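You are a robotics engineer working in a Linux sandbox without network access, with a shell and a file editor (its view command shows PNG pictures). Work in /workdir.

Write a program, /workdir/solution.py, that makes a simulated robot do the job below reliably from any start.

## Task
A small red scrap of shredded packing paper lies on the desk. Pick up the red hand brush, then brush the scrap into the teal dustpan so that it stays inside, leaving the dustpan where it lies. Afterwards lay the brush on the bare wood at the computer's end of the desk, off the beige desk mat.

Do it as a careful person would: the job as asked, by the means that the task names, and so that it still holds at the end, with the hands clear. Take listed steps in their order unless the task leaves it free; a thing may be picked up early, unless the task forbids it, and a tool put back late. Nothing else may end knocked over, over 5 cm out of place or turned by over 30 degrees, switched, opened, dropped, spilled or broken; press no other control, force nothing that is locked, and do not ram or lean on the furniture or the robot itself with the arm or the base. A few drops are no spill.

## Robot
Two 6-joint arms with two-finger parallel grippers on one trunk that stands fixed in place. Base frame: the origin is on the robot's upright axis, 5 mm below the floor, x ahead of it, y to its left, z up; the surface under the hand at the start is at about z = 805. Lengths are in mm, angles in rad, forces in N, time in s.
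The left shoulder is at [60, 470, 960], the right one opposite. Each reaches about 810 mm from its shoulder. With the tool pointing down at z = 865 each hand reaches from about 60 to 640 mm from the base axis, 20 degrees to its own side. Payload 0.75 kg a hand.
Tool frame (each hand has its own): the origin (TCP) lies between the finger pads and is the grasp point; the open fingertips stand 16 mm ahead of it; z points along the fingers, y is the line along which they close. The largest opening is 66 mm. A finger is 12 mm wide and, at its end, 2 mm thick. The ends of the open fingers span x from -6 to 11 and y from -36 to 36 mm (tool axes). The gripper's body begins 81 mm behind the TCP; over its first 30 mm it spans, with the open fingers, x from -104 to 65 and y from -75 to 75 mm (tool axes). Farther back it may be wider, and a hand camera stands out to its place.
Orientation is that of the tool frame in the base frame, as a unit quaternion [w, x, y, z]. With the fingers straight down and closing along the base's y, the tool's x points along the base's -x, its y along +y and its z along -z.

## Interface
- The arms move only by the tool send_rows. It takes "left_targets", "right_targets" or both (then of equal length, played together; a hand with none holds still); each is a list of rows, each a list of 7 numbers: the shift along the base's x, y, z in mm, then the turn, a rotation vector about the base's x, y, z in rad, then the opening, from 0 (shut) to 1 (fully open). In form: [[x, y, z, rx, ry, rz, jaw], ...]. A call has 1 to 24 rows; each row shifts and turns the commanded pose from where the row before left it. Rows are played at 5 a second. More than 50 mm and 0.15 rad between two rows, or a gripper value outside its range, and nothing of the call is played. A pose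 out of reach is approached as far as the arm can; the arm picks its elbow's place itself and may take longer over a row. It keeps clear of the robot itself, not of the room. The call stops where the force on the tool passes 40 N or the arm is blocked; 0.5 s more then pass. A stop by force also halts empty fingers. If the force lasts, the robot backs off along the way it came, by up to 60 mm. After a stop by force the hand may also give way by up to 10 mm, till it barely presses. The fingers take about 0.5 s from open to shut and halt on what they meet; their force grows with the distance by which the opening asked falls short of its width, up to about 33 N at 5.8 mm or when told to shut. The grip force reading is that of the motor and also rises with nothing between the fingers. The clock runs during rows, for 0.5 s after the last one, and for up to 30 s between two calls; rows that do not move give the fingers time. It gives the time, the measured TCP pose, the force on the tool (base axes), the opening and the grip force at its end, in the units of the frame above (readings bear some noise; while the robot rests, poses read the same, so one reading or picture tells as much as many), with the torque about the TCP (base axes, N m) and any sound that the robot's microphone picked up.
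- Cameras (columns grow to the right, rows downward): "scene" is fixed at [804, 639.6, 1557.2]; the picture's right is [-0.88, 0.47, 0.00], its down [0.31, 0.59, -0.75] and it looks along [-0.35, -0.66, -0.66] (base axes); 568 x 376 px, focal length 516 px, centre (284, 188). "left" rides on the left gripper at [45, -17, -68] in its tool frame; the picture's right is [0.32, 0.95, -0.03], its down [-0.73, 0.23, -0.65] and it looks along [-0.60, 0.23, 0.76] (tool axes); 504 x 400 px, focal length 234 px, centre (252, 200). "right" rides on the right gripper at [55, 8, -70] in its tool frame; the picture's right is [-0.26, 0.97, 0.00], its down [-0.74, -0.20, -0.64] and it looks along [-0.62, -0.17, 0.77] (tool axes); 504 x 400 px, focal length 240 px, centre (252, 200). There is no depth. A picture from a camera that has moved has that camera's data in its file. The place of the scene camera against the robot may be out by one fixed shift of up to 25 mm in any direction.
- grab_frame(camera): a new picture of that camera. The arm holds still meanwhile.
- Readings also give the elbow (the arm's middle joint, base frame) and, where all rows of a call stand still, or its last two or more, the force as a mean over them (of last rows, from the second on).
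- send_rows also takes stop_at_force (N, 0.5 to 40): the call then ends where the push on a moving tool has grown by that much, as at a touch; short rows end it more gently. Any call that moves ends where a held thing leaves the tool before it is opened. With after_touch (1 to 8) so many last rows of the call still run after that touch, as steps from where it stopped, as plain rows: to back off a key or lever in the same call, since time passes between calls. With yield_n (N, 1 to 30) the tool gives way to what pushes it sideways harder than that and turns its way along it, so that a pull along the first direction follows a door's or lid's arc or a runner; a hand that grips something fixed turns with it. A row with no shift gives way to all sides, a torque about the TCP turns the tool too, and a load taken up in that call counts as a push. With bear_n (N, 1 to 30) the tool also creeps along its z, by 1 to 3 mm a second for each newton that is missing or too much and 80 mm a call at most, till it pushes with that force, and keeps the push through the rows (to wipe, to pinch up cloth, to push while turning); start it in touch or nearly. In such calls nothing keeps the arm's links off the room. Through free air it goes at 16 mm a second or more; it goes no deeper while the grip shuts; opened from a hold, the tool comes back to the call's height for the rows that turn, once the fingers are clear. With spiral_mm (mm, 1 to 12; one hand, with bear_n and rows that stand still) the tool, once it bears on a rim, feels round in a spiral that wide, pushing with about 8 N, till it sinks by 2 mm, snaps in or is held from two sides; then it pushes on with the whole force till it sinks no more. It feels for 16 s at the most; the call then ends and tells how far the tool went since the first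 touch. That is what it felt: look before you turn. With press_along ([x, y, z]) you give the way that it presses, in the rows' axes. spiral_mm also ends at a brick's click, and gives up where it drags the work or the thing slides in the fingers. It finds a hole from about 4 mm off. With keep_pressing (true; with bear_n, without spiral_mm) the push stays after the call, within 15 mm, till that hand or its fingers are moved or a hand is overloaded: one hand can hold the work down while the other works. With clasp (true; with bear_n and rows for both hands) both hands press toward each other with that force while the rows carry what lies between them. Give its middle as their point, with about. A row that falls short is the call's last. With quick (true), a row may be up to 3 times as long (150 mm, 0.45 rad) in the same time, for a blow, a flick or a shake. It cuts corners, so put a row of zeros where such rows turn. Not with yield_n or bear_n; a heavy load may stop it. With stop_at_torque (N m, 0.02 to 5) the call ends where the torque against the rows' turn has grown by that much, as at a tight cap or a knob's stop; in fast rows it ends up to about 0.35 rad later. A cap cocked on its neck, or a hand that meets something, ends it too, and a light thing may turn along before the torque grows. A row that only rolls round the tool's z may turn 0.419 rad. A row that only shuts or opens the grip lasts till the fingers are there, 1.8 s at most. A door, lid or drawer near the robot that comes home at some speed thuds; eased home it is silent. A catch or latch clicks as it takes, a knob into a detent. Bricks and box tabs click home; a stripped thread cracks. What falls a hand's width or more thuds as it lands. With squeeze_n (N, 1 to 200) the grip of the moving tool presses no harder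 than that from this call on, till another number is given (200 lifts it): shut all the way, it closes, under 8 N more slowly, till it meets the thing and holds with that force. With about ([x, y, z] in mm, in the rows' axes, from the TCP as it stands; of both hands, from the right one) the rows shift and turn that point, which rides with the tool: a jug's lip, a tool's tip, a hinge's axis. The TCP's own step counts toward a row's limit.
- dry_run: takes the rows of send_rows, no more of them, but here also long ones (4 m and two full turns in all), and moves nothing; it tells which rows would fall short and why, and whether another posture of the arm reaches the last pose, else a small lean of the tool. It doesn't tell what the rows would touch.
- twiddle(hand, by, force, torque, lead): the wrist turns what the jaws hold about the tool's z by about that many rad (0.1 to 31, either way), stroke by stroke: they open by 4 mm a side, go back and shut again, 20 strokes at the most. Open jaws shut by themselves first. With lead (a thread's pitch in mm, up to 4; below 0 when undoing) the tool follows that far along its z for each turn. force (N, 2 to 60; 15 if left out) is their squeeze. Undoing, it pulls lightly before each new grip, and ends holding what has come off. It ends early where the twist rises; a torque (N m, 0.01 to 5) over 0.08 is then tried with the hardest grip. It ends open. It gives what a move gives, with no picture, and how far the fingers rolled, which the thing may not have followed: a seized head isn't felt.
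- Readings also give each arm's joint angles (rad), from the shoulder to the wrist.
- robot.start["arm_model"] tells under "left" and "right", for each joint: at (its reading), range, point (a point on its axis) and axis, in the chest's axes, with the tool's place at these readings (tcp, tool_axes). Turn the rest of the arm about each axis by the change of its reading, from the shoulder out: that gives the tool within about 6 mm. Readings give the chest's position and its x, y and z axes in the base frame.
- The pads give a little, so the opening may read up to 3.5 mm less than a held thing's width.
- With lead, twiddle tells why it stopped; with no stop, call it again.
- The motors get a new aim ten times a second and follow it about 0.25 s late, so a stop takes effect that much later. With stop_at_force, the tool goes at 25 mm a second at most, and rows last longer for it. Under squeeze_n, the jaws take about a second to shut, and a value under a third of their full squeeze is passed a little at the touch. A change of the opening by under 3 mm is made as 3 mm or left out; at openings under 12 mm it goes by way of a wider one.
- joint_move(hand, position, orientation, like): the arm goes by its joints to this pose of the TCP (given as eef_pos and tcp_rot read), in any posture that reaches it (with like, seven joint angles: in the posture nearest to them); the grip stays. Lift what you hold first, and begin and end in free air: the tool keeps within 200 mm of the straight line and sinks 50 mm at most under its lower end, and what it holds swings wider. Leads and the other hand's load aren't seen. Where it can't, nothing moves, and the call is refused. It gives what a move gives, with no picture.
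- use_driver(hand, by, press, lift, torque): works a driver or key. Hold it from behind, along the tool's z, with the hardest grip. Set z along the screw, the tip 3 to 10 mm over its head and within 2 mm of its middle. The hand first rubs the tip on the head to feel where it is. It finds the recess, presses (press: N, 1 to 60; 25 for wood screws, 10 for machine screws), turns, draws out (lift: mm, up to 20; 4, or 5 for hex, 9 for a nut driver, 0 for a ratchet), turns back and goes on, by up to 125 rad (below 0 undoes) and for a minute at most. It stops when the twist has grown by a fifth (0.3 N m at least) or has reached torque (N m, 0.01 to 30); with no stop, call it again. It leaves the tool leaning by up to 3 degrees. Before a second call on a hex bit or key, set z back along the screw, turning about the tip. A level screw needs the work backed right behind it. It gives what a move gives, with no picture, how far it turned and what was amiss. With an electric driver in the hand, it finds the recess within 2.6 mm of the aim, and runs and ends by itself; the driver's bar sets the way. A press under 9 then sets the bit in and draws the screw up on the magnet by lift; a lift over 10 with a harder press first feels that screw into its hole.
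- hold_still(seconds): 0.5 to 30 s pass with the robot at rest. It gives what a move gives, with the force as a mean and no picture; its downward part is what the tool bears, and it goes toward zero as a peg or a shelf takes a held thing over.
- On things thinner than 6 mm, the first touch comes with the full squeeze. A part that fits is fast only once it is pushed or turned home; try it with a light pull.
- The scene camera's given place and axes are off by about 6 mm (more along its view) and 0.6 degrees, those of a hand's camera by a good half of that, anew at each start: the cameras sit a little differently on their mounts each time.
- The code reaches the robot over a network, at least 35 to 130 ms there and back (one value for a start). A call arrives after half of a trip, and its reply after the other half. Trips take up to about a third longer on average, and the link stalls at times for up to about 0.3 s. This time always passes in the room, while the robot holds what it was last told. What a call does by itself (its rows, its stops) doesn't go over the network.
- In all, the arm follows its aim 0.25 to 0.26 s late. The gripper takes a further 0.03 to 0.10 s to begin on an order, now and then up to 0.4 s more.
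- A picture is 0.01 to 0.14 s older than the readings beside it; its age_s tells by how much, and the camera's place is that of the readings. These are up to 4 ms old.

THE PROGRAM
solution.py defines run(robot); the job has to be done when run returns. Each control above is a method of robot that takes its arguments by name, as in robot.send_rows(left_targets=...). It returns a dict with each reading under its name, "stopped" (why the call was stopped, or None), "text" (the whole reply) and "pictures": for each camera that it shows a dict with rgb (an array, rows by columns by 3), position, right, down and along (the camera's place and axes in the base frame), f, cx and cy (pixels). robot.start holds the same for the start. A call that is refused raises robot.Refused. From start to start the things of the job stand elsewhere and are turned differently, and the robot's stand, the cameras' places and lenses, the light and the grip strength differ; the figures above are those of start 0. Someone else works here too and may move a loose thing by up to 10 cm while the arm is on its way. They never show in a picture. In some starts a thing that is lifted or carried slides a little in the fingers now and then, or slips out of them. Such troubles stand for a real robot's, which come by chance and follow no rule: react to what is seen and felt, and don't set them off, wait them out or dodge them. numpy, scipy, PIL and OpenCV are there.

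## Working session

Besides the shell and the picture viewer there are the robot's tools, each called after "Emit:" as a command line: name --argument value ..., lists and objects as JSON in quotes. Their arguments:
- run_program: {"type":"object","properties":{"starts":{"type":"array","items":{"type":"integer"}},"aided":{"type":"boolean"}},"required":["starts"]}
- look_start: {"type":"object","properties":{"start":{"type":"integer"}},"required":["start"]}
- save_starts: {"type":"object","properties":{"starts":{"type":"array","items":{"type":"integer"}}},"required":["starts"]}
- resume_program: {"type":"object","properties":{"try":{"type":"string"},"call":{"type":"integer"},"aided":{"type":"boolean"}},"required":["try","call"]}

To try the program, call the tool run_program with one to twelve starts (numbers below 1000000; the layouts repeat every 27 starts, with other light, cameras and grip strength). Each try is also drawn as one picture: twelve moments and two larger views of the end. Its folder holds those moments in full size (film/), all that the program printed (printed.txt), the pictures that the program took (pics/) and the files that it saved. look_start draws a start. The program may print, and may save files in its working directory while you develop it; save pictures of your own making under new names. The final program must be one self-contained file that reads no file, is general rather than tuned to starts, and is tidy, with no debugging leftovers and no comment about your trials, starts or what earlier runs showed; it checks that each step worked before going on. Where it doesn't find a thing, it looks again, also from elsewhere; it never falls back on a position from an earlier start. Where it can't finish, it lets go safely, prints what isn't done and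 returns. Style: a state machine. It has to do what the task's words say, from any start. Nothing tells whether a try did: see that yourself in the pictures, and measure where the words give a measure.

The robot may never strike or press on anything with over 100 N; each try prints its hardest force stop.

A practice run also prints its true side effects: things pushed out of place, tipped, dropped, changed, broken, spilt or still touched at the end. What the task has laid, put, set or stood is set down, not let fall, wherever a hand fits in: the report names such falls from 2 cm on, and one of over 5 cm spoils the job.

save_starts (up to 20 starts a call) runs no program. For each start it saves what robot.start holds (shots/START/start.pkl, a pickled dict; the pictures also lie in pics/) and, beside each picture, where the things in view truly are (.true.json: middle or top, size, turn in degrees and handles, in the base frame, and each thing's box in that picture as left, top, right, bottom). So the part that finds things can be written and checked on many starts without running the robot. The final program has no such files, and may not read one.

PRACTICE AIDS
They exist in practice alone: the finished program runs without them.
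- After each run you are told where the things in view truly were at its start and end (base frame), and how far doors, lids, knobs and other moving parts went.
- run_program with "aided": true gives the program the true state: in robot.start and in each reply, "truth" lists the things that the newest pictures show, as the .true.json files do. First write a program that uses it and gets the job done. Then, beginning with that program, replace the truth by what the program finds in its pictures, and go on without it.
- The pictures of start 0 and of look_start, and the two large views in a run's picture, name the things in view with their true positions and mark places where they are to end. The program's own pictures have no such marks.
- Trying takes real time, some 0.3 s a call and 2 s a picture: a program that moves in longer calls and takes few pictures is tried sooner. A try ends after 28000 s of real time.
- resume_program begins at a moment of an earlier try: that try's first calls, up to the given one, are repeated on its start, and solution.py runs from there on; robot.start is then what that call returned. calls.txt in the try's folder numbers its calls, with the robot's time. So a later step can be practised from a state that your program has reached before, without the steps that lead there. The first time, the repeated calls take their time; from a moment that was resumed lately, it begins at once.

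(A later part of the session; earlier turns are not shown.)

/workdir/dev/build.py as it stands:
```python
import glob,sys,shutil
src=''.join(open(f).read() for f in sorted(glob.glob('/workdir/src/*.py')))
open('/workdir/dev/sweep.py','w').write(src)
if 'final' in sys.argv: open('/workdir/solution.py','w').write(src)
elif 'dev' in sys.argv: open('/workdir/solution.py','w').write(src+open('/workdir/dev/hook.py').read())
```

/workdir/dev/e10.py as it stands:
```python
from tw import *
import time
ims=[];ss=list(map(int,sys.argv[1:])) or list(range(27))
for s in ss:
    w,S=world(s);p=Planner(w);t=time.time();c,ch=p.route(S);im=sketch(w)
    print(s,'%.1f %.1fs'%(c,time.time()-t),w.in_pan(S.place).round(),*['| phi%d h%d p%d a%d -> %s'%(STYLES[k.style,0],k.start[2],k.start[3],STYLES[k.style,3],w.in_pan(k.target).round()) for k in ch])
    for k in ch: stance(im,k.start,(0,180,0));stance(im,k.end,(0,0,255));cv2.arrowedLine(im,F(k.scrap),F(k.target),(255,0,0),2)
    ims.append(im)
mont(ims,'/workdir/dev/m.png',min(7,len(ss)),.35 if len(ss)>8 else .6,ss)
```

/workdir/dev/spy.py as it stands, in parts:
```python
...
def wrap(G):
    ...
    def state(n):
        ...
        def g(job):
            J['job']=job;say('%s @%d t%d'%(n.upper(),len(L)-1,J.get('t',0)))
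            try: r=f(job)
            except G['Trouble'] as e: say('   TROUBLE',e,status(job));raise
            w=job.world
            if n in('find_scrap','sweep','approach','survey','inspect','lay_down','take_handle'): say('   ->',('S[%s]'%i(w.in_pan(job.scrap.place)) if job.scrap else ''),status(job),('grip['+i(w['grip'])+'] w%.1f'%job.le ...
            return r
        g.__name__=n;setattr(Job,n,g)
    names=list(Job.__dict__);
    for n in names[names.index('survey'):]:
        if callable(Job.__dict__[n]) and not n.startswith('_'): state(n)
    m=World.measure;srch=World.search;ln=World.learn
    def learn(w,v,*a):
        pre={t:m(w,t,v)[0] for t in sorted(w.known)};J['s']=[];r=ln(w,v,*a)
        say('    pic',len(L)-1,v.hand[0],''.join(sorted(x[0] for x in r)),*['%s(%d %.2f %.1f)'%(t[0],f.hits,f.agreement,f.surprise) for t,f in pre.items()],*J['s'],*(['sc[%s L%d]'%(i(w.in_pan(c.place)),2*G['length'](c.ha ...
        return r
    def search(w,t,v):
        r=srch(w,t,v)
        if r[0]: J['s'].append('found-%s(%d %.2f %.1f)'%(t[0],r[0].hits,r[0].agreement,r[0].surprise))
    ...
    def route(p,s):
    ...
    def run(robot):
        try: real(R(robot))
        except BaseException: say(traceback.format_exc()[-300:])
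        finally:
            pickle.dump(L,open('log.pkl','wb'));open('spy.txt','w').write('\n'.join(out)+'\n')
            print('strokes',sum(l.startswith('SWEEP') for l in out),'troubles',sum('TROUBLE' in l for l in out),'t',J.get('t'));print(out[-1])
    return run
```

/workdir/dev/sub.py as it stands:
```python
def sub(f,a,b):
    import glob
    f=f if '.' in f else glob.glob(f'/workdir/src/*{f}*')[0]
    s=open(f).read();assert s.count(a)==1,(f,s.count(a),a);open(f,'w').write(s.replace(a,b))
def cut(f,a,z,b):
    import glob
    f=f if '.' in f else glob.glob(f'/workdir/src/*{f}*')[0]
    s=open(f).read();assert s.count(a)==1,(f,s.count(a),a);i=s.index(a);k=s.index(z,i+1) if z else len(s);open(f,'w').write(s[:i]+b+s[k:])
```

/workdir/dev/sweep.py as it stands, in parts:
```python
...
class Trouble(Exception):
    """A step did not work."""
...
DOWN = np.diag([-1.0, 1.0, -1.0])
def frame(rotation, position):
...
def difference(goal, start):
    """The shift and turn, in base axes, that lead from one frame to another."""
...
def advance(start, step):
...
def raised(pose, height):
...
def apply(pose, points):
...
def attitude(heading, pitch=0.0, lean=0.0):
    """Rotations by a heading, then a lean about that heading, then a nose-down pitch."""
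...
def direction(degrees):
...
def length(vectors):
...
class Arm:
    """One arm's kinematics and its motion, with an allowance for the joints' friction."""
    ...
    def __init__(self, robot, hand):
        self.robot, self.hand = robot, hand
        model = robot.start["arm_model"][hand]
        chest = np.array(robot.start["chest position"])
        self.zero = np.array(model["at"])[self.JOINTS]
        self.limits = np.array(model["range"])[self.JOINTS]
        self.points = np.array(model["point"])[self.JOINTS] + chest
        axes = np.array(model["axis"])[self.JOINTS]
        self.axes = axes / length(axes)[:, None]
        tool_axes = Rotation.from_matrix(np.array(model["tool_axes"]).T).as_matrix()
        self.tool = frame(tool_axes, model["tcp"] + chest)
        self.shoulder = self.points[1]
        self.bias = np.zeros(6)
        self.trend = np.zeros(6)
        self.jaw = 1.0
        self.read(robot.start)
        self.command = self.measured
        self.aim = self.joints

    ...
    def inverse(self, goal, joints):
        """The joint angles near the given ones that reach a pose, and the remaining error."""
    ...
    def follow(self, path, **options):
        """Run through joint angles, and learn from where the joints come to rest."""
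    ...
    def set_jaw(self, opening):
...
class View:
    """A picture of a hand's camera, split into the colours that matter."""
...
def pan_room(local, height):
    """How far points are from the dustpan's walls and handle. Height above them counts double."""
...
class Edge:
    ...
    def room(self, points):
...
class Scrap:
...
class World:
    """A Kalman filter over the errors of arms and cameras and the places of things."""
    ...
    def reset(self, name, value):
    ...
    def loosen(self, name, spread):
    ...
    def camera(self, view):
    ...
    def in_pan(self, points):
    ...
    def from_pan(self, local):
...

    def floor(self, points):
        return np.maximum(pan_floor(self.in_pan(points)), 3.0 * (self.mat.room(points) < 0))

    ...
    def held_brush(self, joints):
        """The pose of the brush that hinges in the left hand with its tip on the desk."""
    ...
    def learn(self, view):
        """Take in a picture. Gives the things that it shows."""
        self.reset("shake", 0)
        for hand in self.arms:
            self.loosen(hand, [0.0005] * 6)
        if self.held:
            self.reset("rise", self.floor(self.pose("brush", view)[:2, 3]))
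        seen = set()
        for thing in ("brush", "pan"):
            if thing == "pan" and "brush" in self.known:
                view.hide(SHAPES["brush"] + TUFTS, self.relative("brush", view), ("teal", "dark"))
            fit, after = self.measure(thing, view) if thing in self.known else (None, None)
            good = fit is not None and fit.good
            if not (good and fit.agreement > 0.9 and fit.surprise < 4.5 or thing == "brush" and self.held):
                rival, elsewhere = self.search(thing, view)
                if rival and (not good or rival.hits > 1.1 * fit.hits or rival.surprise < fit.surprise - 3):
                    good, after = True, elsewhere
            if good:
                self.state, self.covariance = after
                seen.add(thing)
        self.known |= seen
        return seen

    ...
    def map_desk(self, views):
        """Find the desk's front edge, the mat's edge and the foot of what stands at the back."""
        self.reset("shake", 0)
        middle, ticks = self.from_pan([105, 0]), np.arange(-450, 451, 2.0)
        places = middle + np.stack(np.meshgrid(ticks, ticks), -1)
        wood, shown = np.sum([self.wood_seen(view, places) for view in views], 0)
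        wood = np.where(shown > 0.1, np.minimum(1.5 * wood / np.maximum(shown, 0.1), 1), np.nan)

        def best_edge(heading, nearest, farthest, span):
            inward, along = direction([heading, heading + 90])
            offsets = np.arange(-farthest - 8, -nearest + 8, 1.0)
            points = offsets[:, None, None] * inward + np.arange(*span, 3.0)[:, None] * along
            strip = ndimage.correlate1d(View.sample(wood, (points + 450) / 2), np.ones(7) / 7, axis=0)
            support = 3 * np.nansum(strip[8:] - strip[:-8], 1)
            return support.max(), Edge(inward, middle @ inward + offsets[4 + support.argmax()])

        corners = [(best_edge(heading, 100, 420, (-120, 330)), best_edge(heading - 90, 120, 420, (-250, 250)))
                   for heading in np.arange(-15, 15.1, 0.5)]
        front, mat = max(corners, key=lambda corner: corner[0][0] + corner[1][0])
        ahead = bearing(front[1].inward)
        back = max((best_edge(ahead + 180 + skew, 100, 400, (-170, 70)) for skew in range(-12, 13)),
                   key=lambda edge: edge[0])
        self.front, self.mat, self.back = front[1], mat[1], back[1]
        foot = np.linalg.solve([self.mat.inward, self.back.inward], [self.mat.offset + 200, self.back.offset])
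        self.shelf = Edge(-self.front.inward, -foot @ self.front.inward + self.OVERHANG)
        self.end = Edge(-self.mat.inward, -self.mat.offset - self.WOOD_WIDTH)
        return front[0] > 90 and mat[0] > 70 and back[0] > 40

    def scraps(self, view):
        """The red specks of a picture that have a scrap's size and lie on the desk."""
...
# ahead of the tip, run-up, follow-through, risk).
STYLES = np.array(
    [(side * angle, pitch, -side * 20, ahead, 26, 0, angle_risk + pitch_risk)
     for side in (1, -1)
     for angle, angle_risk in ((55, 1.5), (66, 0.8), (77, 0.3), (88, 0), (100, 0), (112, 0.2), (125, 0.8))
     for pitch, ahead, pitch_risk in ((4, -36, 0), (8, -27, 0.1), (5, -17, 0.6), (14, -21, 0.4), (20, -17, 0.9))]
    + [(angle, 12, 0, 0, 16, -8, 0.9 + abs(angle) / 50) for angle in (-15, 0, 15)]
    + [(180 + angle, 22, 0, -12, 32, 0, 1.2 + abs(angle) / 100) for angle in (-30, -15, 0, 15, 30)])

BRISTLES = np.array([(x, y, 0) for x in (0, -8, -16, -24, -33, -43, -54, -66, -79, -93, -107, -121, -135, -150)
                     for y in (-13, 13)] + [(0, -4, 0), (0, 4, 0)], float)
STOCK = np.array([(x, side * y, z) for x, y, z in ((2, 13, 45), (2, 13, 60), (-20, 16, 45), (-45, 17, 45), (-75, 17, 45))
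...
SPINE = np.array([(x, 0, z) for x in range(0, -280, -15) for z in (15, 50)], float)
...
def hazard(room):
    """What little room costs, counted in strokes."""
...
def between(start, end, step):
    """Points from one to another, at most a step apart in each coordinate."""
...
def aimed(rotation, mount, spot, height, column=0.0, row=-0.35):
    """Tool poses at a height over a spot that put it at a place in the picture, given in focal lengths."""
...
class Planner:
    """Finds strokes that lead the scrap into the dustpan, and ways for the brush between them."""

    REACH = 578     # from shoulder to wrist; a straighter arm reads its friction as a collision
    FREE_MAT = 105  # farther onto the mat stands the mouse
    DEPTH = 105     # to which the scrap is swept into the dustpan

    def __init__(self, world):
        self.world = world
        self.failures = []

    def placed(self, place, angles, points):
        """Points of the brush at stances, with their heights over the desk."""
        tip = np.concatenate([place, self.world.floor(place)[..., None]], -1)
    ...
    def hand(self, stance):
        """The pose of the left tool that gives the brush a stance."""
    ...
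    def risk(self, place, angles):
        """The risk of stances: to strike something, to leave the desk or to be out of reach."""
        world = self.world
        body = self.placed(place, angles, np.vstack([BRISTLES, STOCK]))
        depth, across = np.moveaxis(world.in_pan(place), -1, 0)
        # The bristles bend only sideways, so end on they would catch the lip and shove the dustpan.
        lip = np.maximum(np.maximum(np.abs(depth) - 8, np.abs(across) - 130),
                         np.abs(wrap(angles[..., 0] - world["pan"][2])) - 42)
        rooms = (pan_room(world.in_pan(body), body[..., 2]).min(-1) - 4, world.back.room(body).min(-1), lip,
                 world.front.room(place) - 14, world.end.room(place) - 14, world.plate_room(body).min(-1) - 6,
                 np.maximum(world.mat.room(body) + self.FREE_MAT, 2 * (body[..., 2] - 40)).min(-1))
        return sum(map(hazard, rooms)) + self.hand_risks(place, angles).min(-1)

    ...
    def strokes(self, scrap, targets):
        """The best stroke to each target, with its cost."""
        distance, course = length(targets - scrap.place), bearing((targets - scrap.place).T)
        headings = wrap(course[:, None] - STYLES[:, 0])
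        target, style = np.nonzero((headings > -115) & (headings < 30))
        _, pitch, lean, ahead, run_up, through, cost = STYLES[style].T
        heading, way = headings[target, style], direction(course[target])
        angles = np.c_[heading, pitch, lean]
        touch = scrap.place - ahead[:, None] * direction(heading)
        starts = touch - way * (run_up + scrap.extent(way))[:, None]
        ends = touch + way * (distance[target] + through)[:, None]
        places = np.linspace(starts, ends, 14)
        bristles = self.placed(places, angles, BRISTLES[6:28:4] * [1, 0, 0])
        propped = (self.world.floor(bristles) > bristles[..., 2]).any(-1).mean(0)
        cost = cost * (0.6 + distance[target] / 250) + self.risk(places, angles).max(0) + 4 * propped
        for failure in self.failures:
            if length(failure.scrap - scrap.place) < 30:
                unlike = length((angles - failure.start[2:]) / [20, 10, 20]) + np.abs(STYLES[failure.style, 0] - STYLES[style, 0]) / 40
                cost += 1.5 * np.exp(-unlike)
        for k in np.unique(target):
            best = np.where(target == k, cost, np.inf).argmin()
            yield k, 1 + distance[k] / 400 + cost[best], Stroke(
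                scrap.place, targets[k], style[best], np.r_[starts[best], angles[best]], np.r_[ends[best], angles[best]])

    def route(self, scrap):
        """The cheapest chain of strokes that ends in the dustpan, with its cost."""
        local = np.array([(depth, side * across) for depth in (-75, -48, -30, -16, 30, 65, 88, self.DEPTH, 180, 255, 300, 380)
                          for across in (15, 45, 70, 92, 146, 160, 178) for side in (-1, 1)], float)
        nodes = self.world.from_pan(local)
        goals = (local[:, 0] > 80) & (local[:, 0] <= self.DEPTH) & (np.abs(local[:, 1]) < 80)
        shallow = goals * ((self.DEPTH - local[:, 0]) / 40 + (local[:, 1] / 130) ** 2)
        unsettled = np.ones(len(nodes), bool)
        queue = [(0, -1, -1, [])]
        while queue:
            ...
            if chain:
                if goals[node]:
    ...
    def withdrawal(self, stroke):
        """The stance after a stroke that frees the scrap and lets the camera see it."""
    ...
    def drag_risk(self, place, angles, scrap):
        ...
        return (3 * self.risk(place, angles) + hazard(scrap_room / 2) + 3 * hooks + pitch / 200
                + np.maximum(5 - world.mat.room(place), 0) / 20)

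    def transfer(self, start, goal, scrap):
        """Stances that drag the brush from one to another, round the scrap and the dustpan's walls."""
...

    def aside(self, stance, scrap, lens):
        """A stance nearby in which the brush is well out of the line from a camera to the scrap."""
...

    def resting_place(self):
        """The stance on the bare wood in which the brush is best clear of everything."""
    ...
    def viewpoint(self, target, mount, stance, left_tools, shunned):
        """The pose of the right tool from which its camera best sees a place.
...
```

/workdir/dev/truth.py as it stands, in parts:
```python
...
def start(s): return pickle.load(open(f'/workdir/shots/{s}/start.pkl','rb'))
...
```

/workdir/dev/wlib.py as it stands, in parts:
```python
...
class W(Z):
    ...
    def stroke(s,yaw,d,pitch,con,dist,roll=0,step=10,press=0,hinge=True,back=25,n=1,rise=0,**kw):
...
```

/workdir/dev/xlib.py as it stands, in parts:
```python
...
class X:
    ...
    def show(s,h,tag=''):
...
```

View /workdir/dev/m.png

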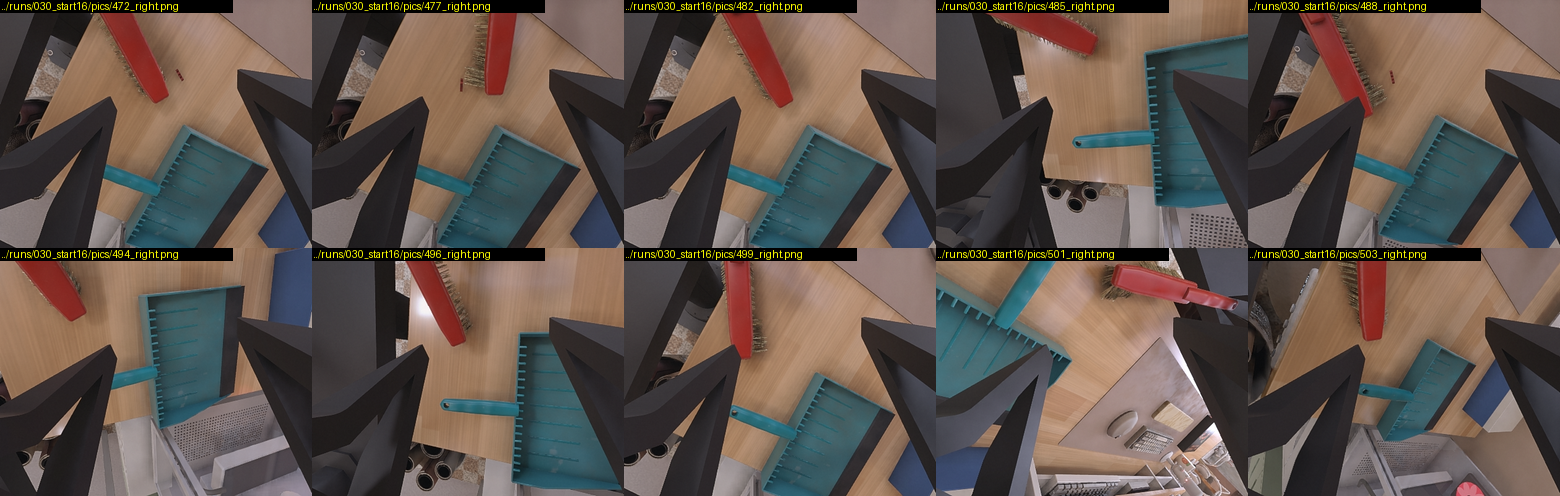

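```bash
cd /workdir/dev
python - <<'E'
from sub import *
cut('plan','STYLES = np.array(','BRISTLES =','''STYLES = np.array(
    [(side * angle, pitch, -side * 22, ahead, 24, -13, angle_risk + pitch_risk)
     for side in (1, -1)
     for angle, angle_risk in ((55, 1.2), (66, 0.6), (77, 0.2), (88, 0), (100, 0), (112, 0.4))
     for pitch, ahead, pitch_risk in ((4, -30, 0), (6, -22, 0.1), (10, -21, 0.3), (14, -20, 0.6), (17, -18, 1.4),
                                      (8, -13, 1.0), (14, -13, 1.3))]
    + [(angle, 12, 0, 0, 16, -6, 0.5 + abs(angle) / 40) for angle in (-15, 0, 15)]
    + [(180 + angle, 22, 0, -12, 32, 0, 0.9 + abs(angle) / 40) for angle in (-30, -15, 0, 15, 30)])

''')
sub('plan',"pan_room(world.in_pan(body), body[..., 2]).min(-1) - 4","pan_room(world.in_pan(body), body[..., 2] + 3).min(-1) - 4")
sub('plan',"                + np.maximum(5 - world.mat.room(place), 0) / 20)","                + np.maximum(5 - world.mat.room(place), 0) / 20 + np.maximum(80 - world.front.room(place), 0) / 100)")
cut('plan','    def aside(','    def resting_place(','''    def aside(self, stance, suspects, lens):
        """A stance on open wood in which the brush is well out of the lines from a camera to some places."""
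        world = self.world
        ticks = np.arange(-240, 241, 20.0)
        places = stance[:2] + np.stack(np.meshgrid(ticks, ticks), -1).reshape(-1, 1, 2)
        angles = np.array([(heading, 0, 0) for heading in np.arange(-100, 21, 10.0)])
        spine = self.placed(places, angles, SPINE[:22:4])[..., None, :2]
        sight = np.linspace(suspects, (suspects + lens[:2]) / 2, 4).reshape(-1, 2)
        rooms = (length(spine - sight).min((-2, -1)) - 40, world.front.room(places) - 80, world.end.room(places) - 80,
                 world.back.room(places) - 80, world.mat.room(places) - 30, pan_room(world.in_pan(places), 0) - 30)
        cost = (3 * self.risk(places, angles) + sum(hazard(room / 3) for room in rooms)
                + length(places - stance[:2]) / 300 + np.abs(angles[:, 0] - stance[2]) / 200)
        place, heading = np.unravel_index(cost.argmin(), cost.shape)
        return np.r_[places[place, 0], angles[heading]]

''')
sub('plan',"DEPTH = 105 ","DEPTH = 115 ")
sub('plan',"(-75, -48, -30, -16, 30, 65, 88, self.DEPTH,","(-75, -48, -30, -16, 30, 70, 95, self.DEPTH,")
E
cat > ../src/50_job.py <<'E'

# ---------------------------------------------------------------- the job

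@dataclass
class Grip:
    place: tuple    # of the TCP in the brush's frame
    tilt: float     # of the tool
    widths: tuple   # between which the opening lies when the grip holds


class Job:
    """The state machine. Each state is a method that returns the next one."""

    HEAD = Grip((-105, 0, 55), 10, (30, 40))
    HANDLE = Grip((-253, 0, 64), 25, (16, 26))
    ROUND = [(130, 0), (-70, 0), (-40, -170), (-40, 170), (150, -190), (150, 190), (330, -130), (330, 130)]

    def __init__(self, robot):
        self.robot = robot
        self.arms = {hand: Arm(robot, hand) for hand in ("left", "right")}
        self.left = self.arms["left"]
        self.world = World(self.arms)
        self.planner = Planner(self.world)
        self.views = [View(hand, robot.start["pictures"][hand], self.arms) for hand in self.arms]
        self.mounts = {view.hand: view.mount for view in self.views}
        self.scrap = self.stroke = self.planned_for = None
        self.lifted = self.swept = self.laid = False
        self.strokes_left, self.troubles_left = 30, 8
        for view in self.views:
            self.world.learn(view)

    # -- moving

    def tool(self, hand):
        return self.world.tool(hand, self.arms[hand].aim)

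    def move(self, hand, poses, speed=35):
        arm, offset = self.arms[hand], self.world[hand]
        pose, joints, path = self.tool(hand), arm.aim + offset, []
        for goal in poses:
            for part in between(np.zeros(6), difference(goal, pose), [speed] * 3 + [0.12] * 3)[1:]:
                joints, miss = arm.inverse(advance(pose, part), joints)
                if miss > 3:
                    raise Trouble(f"a pose is out of the {hand} arm's reach")
                path.append(joints - offset)
            pose = goal
        arm.follow(path)

    def settle(self, pose, speed=20):
        """Bring the left tool closely to a pose."""
        for _ in range(4):
            self.move("left", [pose], speed)
            if length(difference(pose, self.world.tool("left", self.left.joints))[:3]) < 3:
                break

    def holds(self, grip):
        return grip.widths[0] < self.left.width < grip.widths[1]

    def grasp(self, grip):
        """Close the left hand on the standing brush, looking again on the way down."""
        def pose():
            return self.world.pose("brush") @ frame(attitude(0, -grip.tilt) @ DOWN, grip.place)

        for _ in range(4):
            expected = pose()
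            self.move("left", [raised(expected, 70)])
            if "brush" not in self.look("left"):
                raise Trouble("the brush is not where it was")
            if length(difference(pose(), expected)[:3]) < 12:
                break
        self.laid = False
        self.settle(pose())
        self.left.set_jaw(0)
        if not self.holds(grip):
            raise Trouble("the fingers missed the brush")

    def release(self):
        if self.world.held:
            self.world.reset("brush", [*self.stance()[:3], 0])
            self.world.held = False
        self.left.set_jaw(1)
        self.world.loosen("brush", [8, 8, 3, 1])
        self.move("left", [raised(self.tool("left"), 70)], 20)

    def stance(self):
        pose = self.world.held_brush(self.left.aim) if self.world.held else self.world.pose("brush")
        heading, lean, pitch = Rotation.from_matrix(pose[:3, :3]).as_euler("ZXY", degrees=True)
        return np.r_[pose[:2, 3], heading, pitch, lean]

    def drag(self, stances, speed=35):
        legs = [between(start, end, [60, 60, 12, 12, 12])[1:] for start, end in zip([self.stance(), *stances], stances)]
        self.move("left", [self.planner.hand(stance) for stance in np.vstack(legs)], speed)
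        if not self.holds(self.HANDLE):
            raise Trouble("the brush has slipped")

    def travel(self, goal):
        """Drag the brush to a stance while the right hand keeps out of its way."""
        path = self.planner.transfer(self.stance(), goal, self.scrap)
        self.watch(self.scrap.place, path)
        self.drag(path)

    def swing_on_heel(self):
        """Press the handle down, which lifts the tip, and swing the tip off whatever lies under it."""
        now = self.stance()
        heel = now[:2] - 150 * direction(now[2])
        swung = min((np.r_[heel + 150 * direction(now[2] + turn), now[2] + turn, 0, 0] for turn in (22, -22)),
                    key=lambda stance: self.planner.risk(stance[:2], stance[2:]))
        self.drag([np.r_[now[:3], -2.5, 0], np.r_[swung[:3], -2.5, 0], np.r_[swung[:3], 5, 0]], 15)

    def stand_brush(self, stance):
        """Ease the brush down onto all its bristles and let go."""
        self.drag([np.r_[stance[:3], -1.5, 0]] * 2, 6)
        self.settle(self.planner.hand(np.r_[stance[:3], 0, 0]), 6)
        self.release()

    # -- looking

    def look(self, hand):
        """Take a picture and learn from it. Gives the things that it shows."""
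        self.views.append(View(hand, self.robot.grab_frame(camera=hand)["pictures"][hand], self.arms))
        return self.world.learn(self.views[-1])

    def look_at(self, hand, place, heading, height=235):
        """Look at a place of the desk, as steeply as the arm's reach allows."""
        rotations = attitude(heading, np.arange(10, -40, -2)) @ DOWN
        poses = aimed(rotations, self.mounts[hand], np.r_[place[:2], self.world.desk], height)
        stretch = length(apply(poses, [[0, 0, -Arm.WRIST]])[:, 0] - self.arms[hand].shoulder)
        self.move(hand, [poses[np.maximum(stretch, Planner.REACH - 25).argmin()]])
        return self.look(hand)

    def locate(self, hand, thing):
        """Look over that hand's side of the desk until a thing has been found."""
        side = 1 if hand == "left" else -1
        for ahead, aside, heading in ((460, 130, 0), (420, 220, 10), (520, 170, 20), (400, 120, 30)):
            if thing not in self.world.known:
                self.look_at(hand, [ahead, side * aside], -side * heading, 270)
        if thing not in self.world.known:
            raise Trouble(f"the {thing} is not in sight")

    def watch(self, place, stances=(), shunned=()):
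        """Bring the right camera to where it sees a place and is out of the way of the brush's next stances."""
        tools = [self.tool("left"), *map(self.planner.hand, stances)]
        stance = stances[-1] if len(stances) else self.stance()
        pose = self.planner.viewpoint(place, self.mounts["right"], stance, tools, shunned)
        if not np.allclose(pose, self.tool("right")):
            self.move("right", [pose])

    def sighting(self, views):
        """The scrap as these pictures best show it, or None."""
        def doubt(scrap):
            astray = min(length(scrap.place - self.scrap.place) / 60, 2) if self.scrap else 0
            return abs(length(scrap.half) - 12) + astray

        return min((scrap for view in views for scrap in self.world.scraps(view)), key=doubt, default=None)

    def spot_scrap(self, places):
        """Look at places, each time from elsewhere, until the whole scrap shows. Gives the best sighting."""
        tried, scrap = [], None
        for place in places:
            self.watch(place, shunned=[lens for spot, lens in tried if length(spot - place) < 50])
            self.look("right")
            tried.append((place, self.world.camera(self.views[-1])[:3, 3]))
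            scrap = self.sighting(self.views[-len(tried):])
            if scrap and scrap.whole:
                break
        return scrap

    def search_scrap(self):
        places = [place for place in self.world.from_pan(self.ROUND) if self.world.wood_room(place) > -30]
        scrap = self.spot_scrap(places)
        if not scrap:
            raise Trouble("the scrap is not in sight")
        return scrap

    def note(self, scrap):
        depth, across = self.world.in_pan(scrap.place)
        self.scrap, self.swept = scrap, (68 if self.swept else 76) < depth < 205 and abs(across) < 98

    # -- states

    def survey(self):
        """Find the brush, the dustpan, the borders of the bare wood and the scrap."""
        world = self.world
        self.locate("left", "brush")
        self.look_at("left", apply(world.pose("brush"), [-140, 0, 0]), -20)
        self.locate("right", "pan")
        middle = world.from_pan([105, 0])
        self.look_at("right", middle + [-130, 60], 45)
        self.look_at("right", middle + [90, 60], 20)
        self.look_at("left", apply(world.pose("brush"), [-60, 0, 0]), -85)
        others = [([-180, 30], 60), ([-100, 0], 20), ([130, 40], 35)]
        while not world.map_desk(self.views):
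            if not others:
                raise Trouble("the borders of the bare wood are not in sight")
            offset, heading = others.pop()
            self.look_at("right", middle + offset, heading, 270)
        self.note(self.sighting(self.views) or self.search_scrap())
        return self.pick_up

    def pick_up(self):
        """Lift the brush by its head and stand it clear of the dustpan, ready for the working grip."""
        self.grasp(self.HEAD)
        brush, tool = self.world.pose("brush"), self.tool("left")
        shift = -brush[:3, 0] * np.clip(self.world.mat.room(brush[:2, 3]) - 55, 0, 40)
        goal = advance(tool, np.r_[shift, 0, 0, 0])
        self.move("left", [raised(tool, 30), raised(goal, 30)], 15)
        self.lifted = self.holds(self.HEAD)
        if not self.lifted:
            raise Trouble("the brush has slipped")
        self.settle(goal, 8)
        self.world["brush"][:2] += shift[:2]
        self.release()
        return self.take_handle

    def take_handle(self):
        """Take the brush by the end of its handle and tip it onto its front bristles."""
        self.grasp(self.HANDLE)
        tcp = (np.linalg.inv(self.world.pose("brush")) @ self.world.tool("left", self.left.joints))[:3, 3]
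        self.world.reset("grip", [tcp[0], 0, tcp[2], 0, 0])
        self.world.held = True
        self.drag([np.r_[self.stance()[:3], 10, 0]], 15)
        return self.find_scrap

    def find_scrap(self):
        """See where the scrap lies now."""
        scrap = self.spot_scrap([self.scrap.place] * 2)
        if not (scrap and scrap.whole):
            return self.uncover
        self.note(scrap)
        return self.decide

    def uncover(self):
        """Take the brush aside. Look along the last stroke, under the brush, and all round the dustpan."""
        suspects = np.linspace(self.scrap.place, self.stroke.scrap if self.stroke else self.scrap.place, 3)
        aside = self.planner.aside(self.stance(), suspects, self.tool("right")[:3, 3])
        self.travel(np.r_[aside[:3], 8, 0])
        self.swing_on_heel()
        self.note(self.spot_scrap([*suspects, aside[:2], aside[:2]]) or self.search_scrap())
        return self.decide

    def decide(self):
        """Judge the last stroke and the grip."""
        if self.stroke and length(self.scrap.place - self.stroke.target) > 25:
            self.planner.failures.append((self.scrap.place, self.stroke))
        self.stroke = None
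        self.world.map_desk(self.views[:6] + self.views[6:][-8:])
        if self.swept or not self.strokes_left:
            return self.lay_down
        if (np.abs(self.world["grip"][:3] - self.HANDLE.place) > [16, 8, 12]).any():
            return self.regrip
        return self.approach

    def approach(self):
        """Plan the next stroke and bring the brush to its start."""
        self.strokes_left -= 1
        self.stroke = stroke = self.planner.route(self.scrap)[1][0]
        self.planned_for = self.world.lip()
        path = self.planner.transfer(self.stance(), stroke.start, self.scrap)
        # With the brush on its heel for a moment, bent front bristles spring straight.
        rest = np.r_[stroke.start[:3], -1, 0]
        if self.planner.risk(rest[:2], rest[2:]) < self.planner.risk(stroke.start[:2], stroke.start[2:]) + 1.5:
            path += [rest]
        self.watch(self.scrap.place, [*between(stroke.start, stroke.end, 40), *path])
        self.drag(path)
        return self.sweep

    def sweep(self):
        """Make the stroke, unless the scrap or the dustpan has moved meanwhile."""
        self.look("right")
        scrap = self.sighting(self.views[-1:])
        scrap = scrap if scrap and scrap.whole else self.scrap
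        shift = np.r_[scrap.place - self.scrap.place, 0, 0, 0]
        if length(shift) > 10 or length(self.world.lip() - self.planned_for).max() > 8:
            self.scrap, self.stroke = scrap, None
            return self.find_scrap
        self.scrap = Scrap(self.stroke.target, scrap.half)
        self.drag([self.stroke.start + shift])
        self.drag(between(self.stroke.start + shift, self.stroke.end, 18), 30)
        self.drag([self.planner.withdrawal(self.stroke)], 20)
        return self.find_scrap

    def regrip(self):
        """Stand the brush, which has slid in the fingers, on open wood."""
        aside = self.planner.aside(self.stance(), self.scrap.place[None], self.tool("right")[:3, 3])
        self.travel(np.r_[aside[:3], 3, 0])
        self.stand_brush(aside)
        return self.take_handle

    def lay_down(self):
        """Stand the brush on the bare wood, once a picture has shown the place to be still clear."""
        rest, lip = self.planner.resting_place(), self.world.lip()
        self.travel(np.r_[rest[:3], 3, 0])
        self.watch((rest[:2] + self.world.from_pan([105, 0])) / 2)
        self.look("right")
        if length(self.world.lip() - lip).max() > 12:
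            raise Trouble("the dustpan has moved")
        self.stand_brush(rest)
        return self.inspect

    def inspect(self):
        """With the hands clear, see that the brush is on the wood and the scrap in the dustpan."""
        seen = self.look("left")
        self.move("left", [raised(self.tool("left"), 70)])
        if "brush" not in seen | self.look("left"):
            raise Trouble("the brush does not stand where it was laid")
        self.laid = self.world.wood_room(apply(self.world.pose("brush"), SPINE)).min() > 12
        self.note(self.spot_scrap([self.scrap.place] * 3) or self.search_scrap())
        if not (self.laid and (self.swept or not self.strokes_left)):
            raise Trouble("the job does not hold yet")
        return None

    def recover(self):
        """After trouble, go on from what the fingers feel and the cameras show."""
        if self.world.held and self.holds(self.HANDLE):
            self.world.loosen("grip", [6, 1, 4, 1, 2])
            return self.find_scrap
        self.let_go()
        if not self.scrap:
            return self.survey
        if "brush" not in self.look("left"):
            self.world.known.discard("brush")
            self.watch(self.world.pose("brush")[:2, 3])
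            self.look("right")
            self.move("right", [self.arms["right"].home])
            self.locate("left", "brush")
        self.watch(self.scrap.place, [self.stance()])
        return self.take_handle if self.lifted else self.pick_up

    def let_go(self):
        """Lower whatever is still in the fingers to the desk, open them and lift the hand clear."""
        if self.left.jaw < 1:
            if self.left.width > 8 and self.world.held:
                self.move("left", [self.planner.hand(np.r_[self.stance()[:3], 0, 0])], 10)
            elif self.left.width > 8:
                self.move("left", [raised(self.tool("left"), self.world.desk + 60 - self.tool("left")[2, 3])], 10)
            self.release()
        self.move("left", [raised(self.tool("left"), max(self.world.desk + 190 - self.tool("left")[2, 3], 0))])

    def after_trouble(self):
        """The state that follows a failed one: recover while there is patience, then wind up."""
        self.troubles_left -= 1
        if self.troubles_left > 0:
            return self.recover
        if self.troubles_left == 0 and self.world.held and self.holds(self.HANDLE):
            return self.lay_down
        return self.let_go if self.troubles_left > -3 else None


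def run(robot):
    job = Job(robot)
    state = job.survey
    while state:
        try:
            state = state()
        except (Trouble, robot.Refused) as trouble:
            print(f"Trouble in {state.__name__}: {trouble}")
            state = job.after_trouble()
    if not job.swept:
        print("Not done: the scrap is not in the dustpan.")
    if not job.laid:
        print("Not done: the brush has not been seen to lie on the bare wood.")
E
python - <<'E'
from sub import *
sub('arm',"        self.command = self.measured\n        self.aim","        self.command = self.home = self.measured\n        self.aim")
sub('world','''    def floor(self, points):''','''    def lip(self):
        return self.from_pan([[0, -122], [0, 122]])

    def wood_room(self, points):
        return np.min([edge.room(points) for edge in (self.front, self.mat, self.back, self.end)], 0)

    def floor(self, points):''')
sub('world','''        self.front, self.mat, self.back = front[1], mat[1], back[1]
''','''        if front[0] < 90 or mat[0] < 70 or back[0] < 40:
            return False
        self.front, self.mat, self.back = front[1], mat[1], back[1]
''')
sub('world',"        return front[0] > 90 and mat[0] > 70 and back[0] > 40","        return True")
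sub('world','''            self.reset("rise", self.floor(self.pose("brush", view)[:2, 3]))
''','''            self.reset("rise", self.floor(self.pose("brush", view)[:2, 3]))
            self.loosen("grip", [0.7, 0.1, 0.4, 0.1, 0.3])
''')
sub('plan','''        for failure in self.failures:
            if length(failure.scrap - scrap.place) < 30:''','''        for place, failure in self.failures:
            if length(place - scrap.place) < 30:''')
sub('spy.py',"if n in('find_scrap','sweep','approach','survey','inspect','lay_down','take_handle')","if n in('find_scrap','uncover','survey','inspect','recover')")
sub('spy.py',"and not n.startswith('_'): state(n)","and n not in('after_trouble','decide'): state(n)")
sub('spy.py',"print(out[-1])","print(out[-1][:110])")
E
python build.py dev; python e10.py 2 13 16 23 25 11 24 19 0 8 | cut -c1-250
```

```text
2 10.5 9.5s [376. -89.] | phi88 h-39 p4 a-30 -> [ 300. -178.] | phi88 h-89 p4 a-30 -> [ 180. -178.] | phi0 h-5 p12 a0 -> [ -48. -160.] | phi-66 h-30 p14 a-20 -> [-30.  15.] | phi-100 h-69 p6 a-22 -> [115.  45.]
13 13.5 5.5s [ 381. -144.] | phi88 h-82 p4 a-30 -> [ 255. -178.] | phi0 h-13 p12 a0 -> [ -30. -160.] | phi-66 h-40 p17 a-18 -> [-16. -45.] | phi-100 h-61 p17 a-18 -> [95. 15.]
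16 13.6 5.2s [ 346. -239.] | phi66 h-79 p4 a-30 -> [  95. -178.] | phi0 h-14 p12 a0 -> [ -30. -146.] | phi-55 h-42 p14 a-20 -> [-16. -45.] | phi-77 h-68 p14 a-20 -> [115.  45.]
23 17.1 5.3s [ 413. -102.] | phi88 h-83 p4 a-30 -> [ 255. -178.] | phi0 h-27 p12 a0 -> [ -16. -146.] | phi-55 h-49 p17 a-18 -> [-30. -15.] | phi-100 h-66 p10 a-21 -> [95. 70.]
25 36.8 2.9s [398.  -4.] | phi88 h-4 p4 a-30 -> [ 380. -160.] | phi88 h-82 p4 a-30 -> [ 180. -178.] | phi0 h-9 p12 a0 -> [ -16. -146.] | phi-55 h-48 p8 a-13 -> [30. 45.] | phi-100 h-63 p6 a-22 -> [115.  70.]
11 7.0 10.7s [ 158. -154.] | phi180 h-83 p22 a-12 -> [ -48. -160.] | phi88 h-83 p6 a-22 -> [-48.  70.] | phi-77 h-26 p4 a-30 -> [115.  15.]
24 10.1 7.3s [ 306. -140.] | phi88 h-53 p4 a-30 -> [ 255. -178.] | phi0 h-5 p12 a0 -> [ -30. -160.] | phi-77 h-19 p17 a-18 -> [-16.  15.] | phi-100 h-69 p6 a-22 -> [115.  45.]
19 13.3 7.4s [347. -47.] | phi88 h-75 p8 a-13 -> [255. -70.] | phi88 h0 p6 a-22 -> [ 255. -178.] | phi0 h-5 p12 a0 -> [ -30. -160.] | phi-15 h-68 p12 a0 -> [-48. -45.] | phi-88 h-65 p14 a-20 -> [115.  45.]
0 4.4 8.4s [-117.  156.] | phi0 h-75 p12 a0 -> [-75. -45.] | phi88 h-76 p4 a-30 -> [115. -15.]
8 2.6 9.2s [-55.  -9.] | phi66 h-75 p4 a-30 -> [115. -15.]
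```

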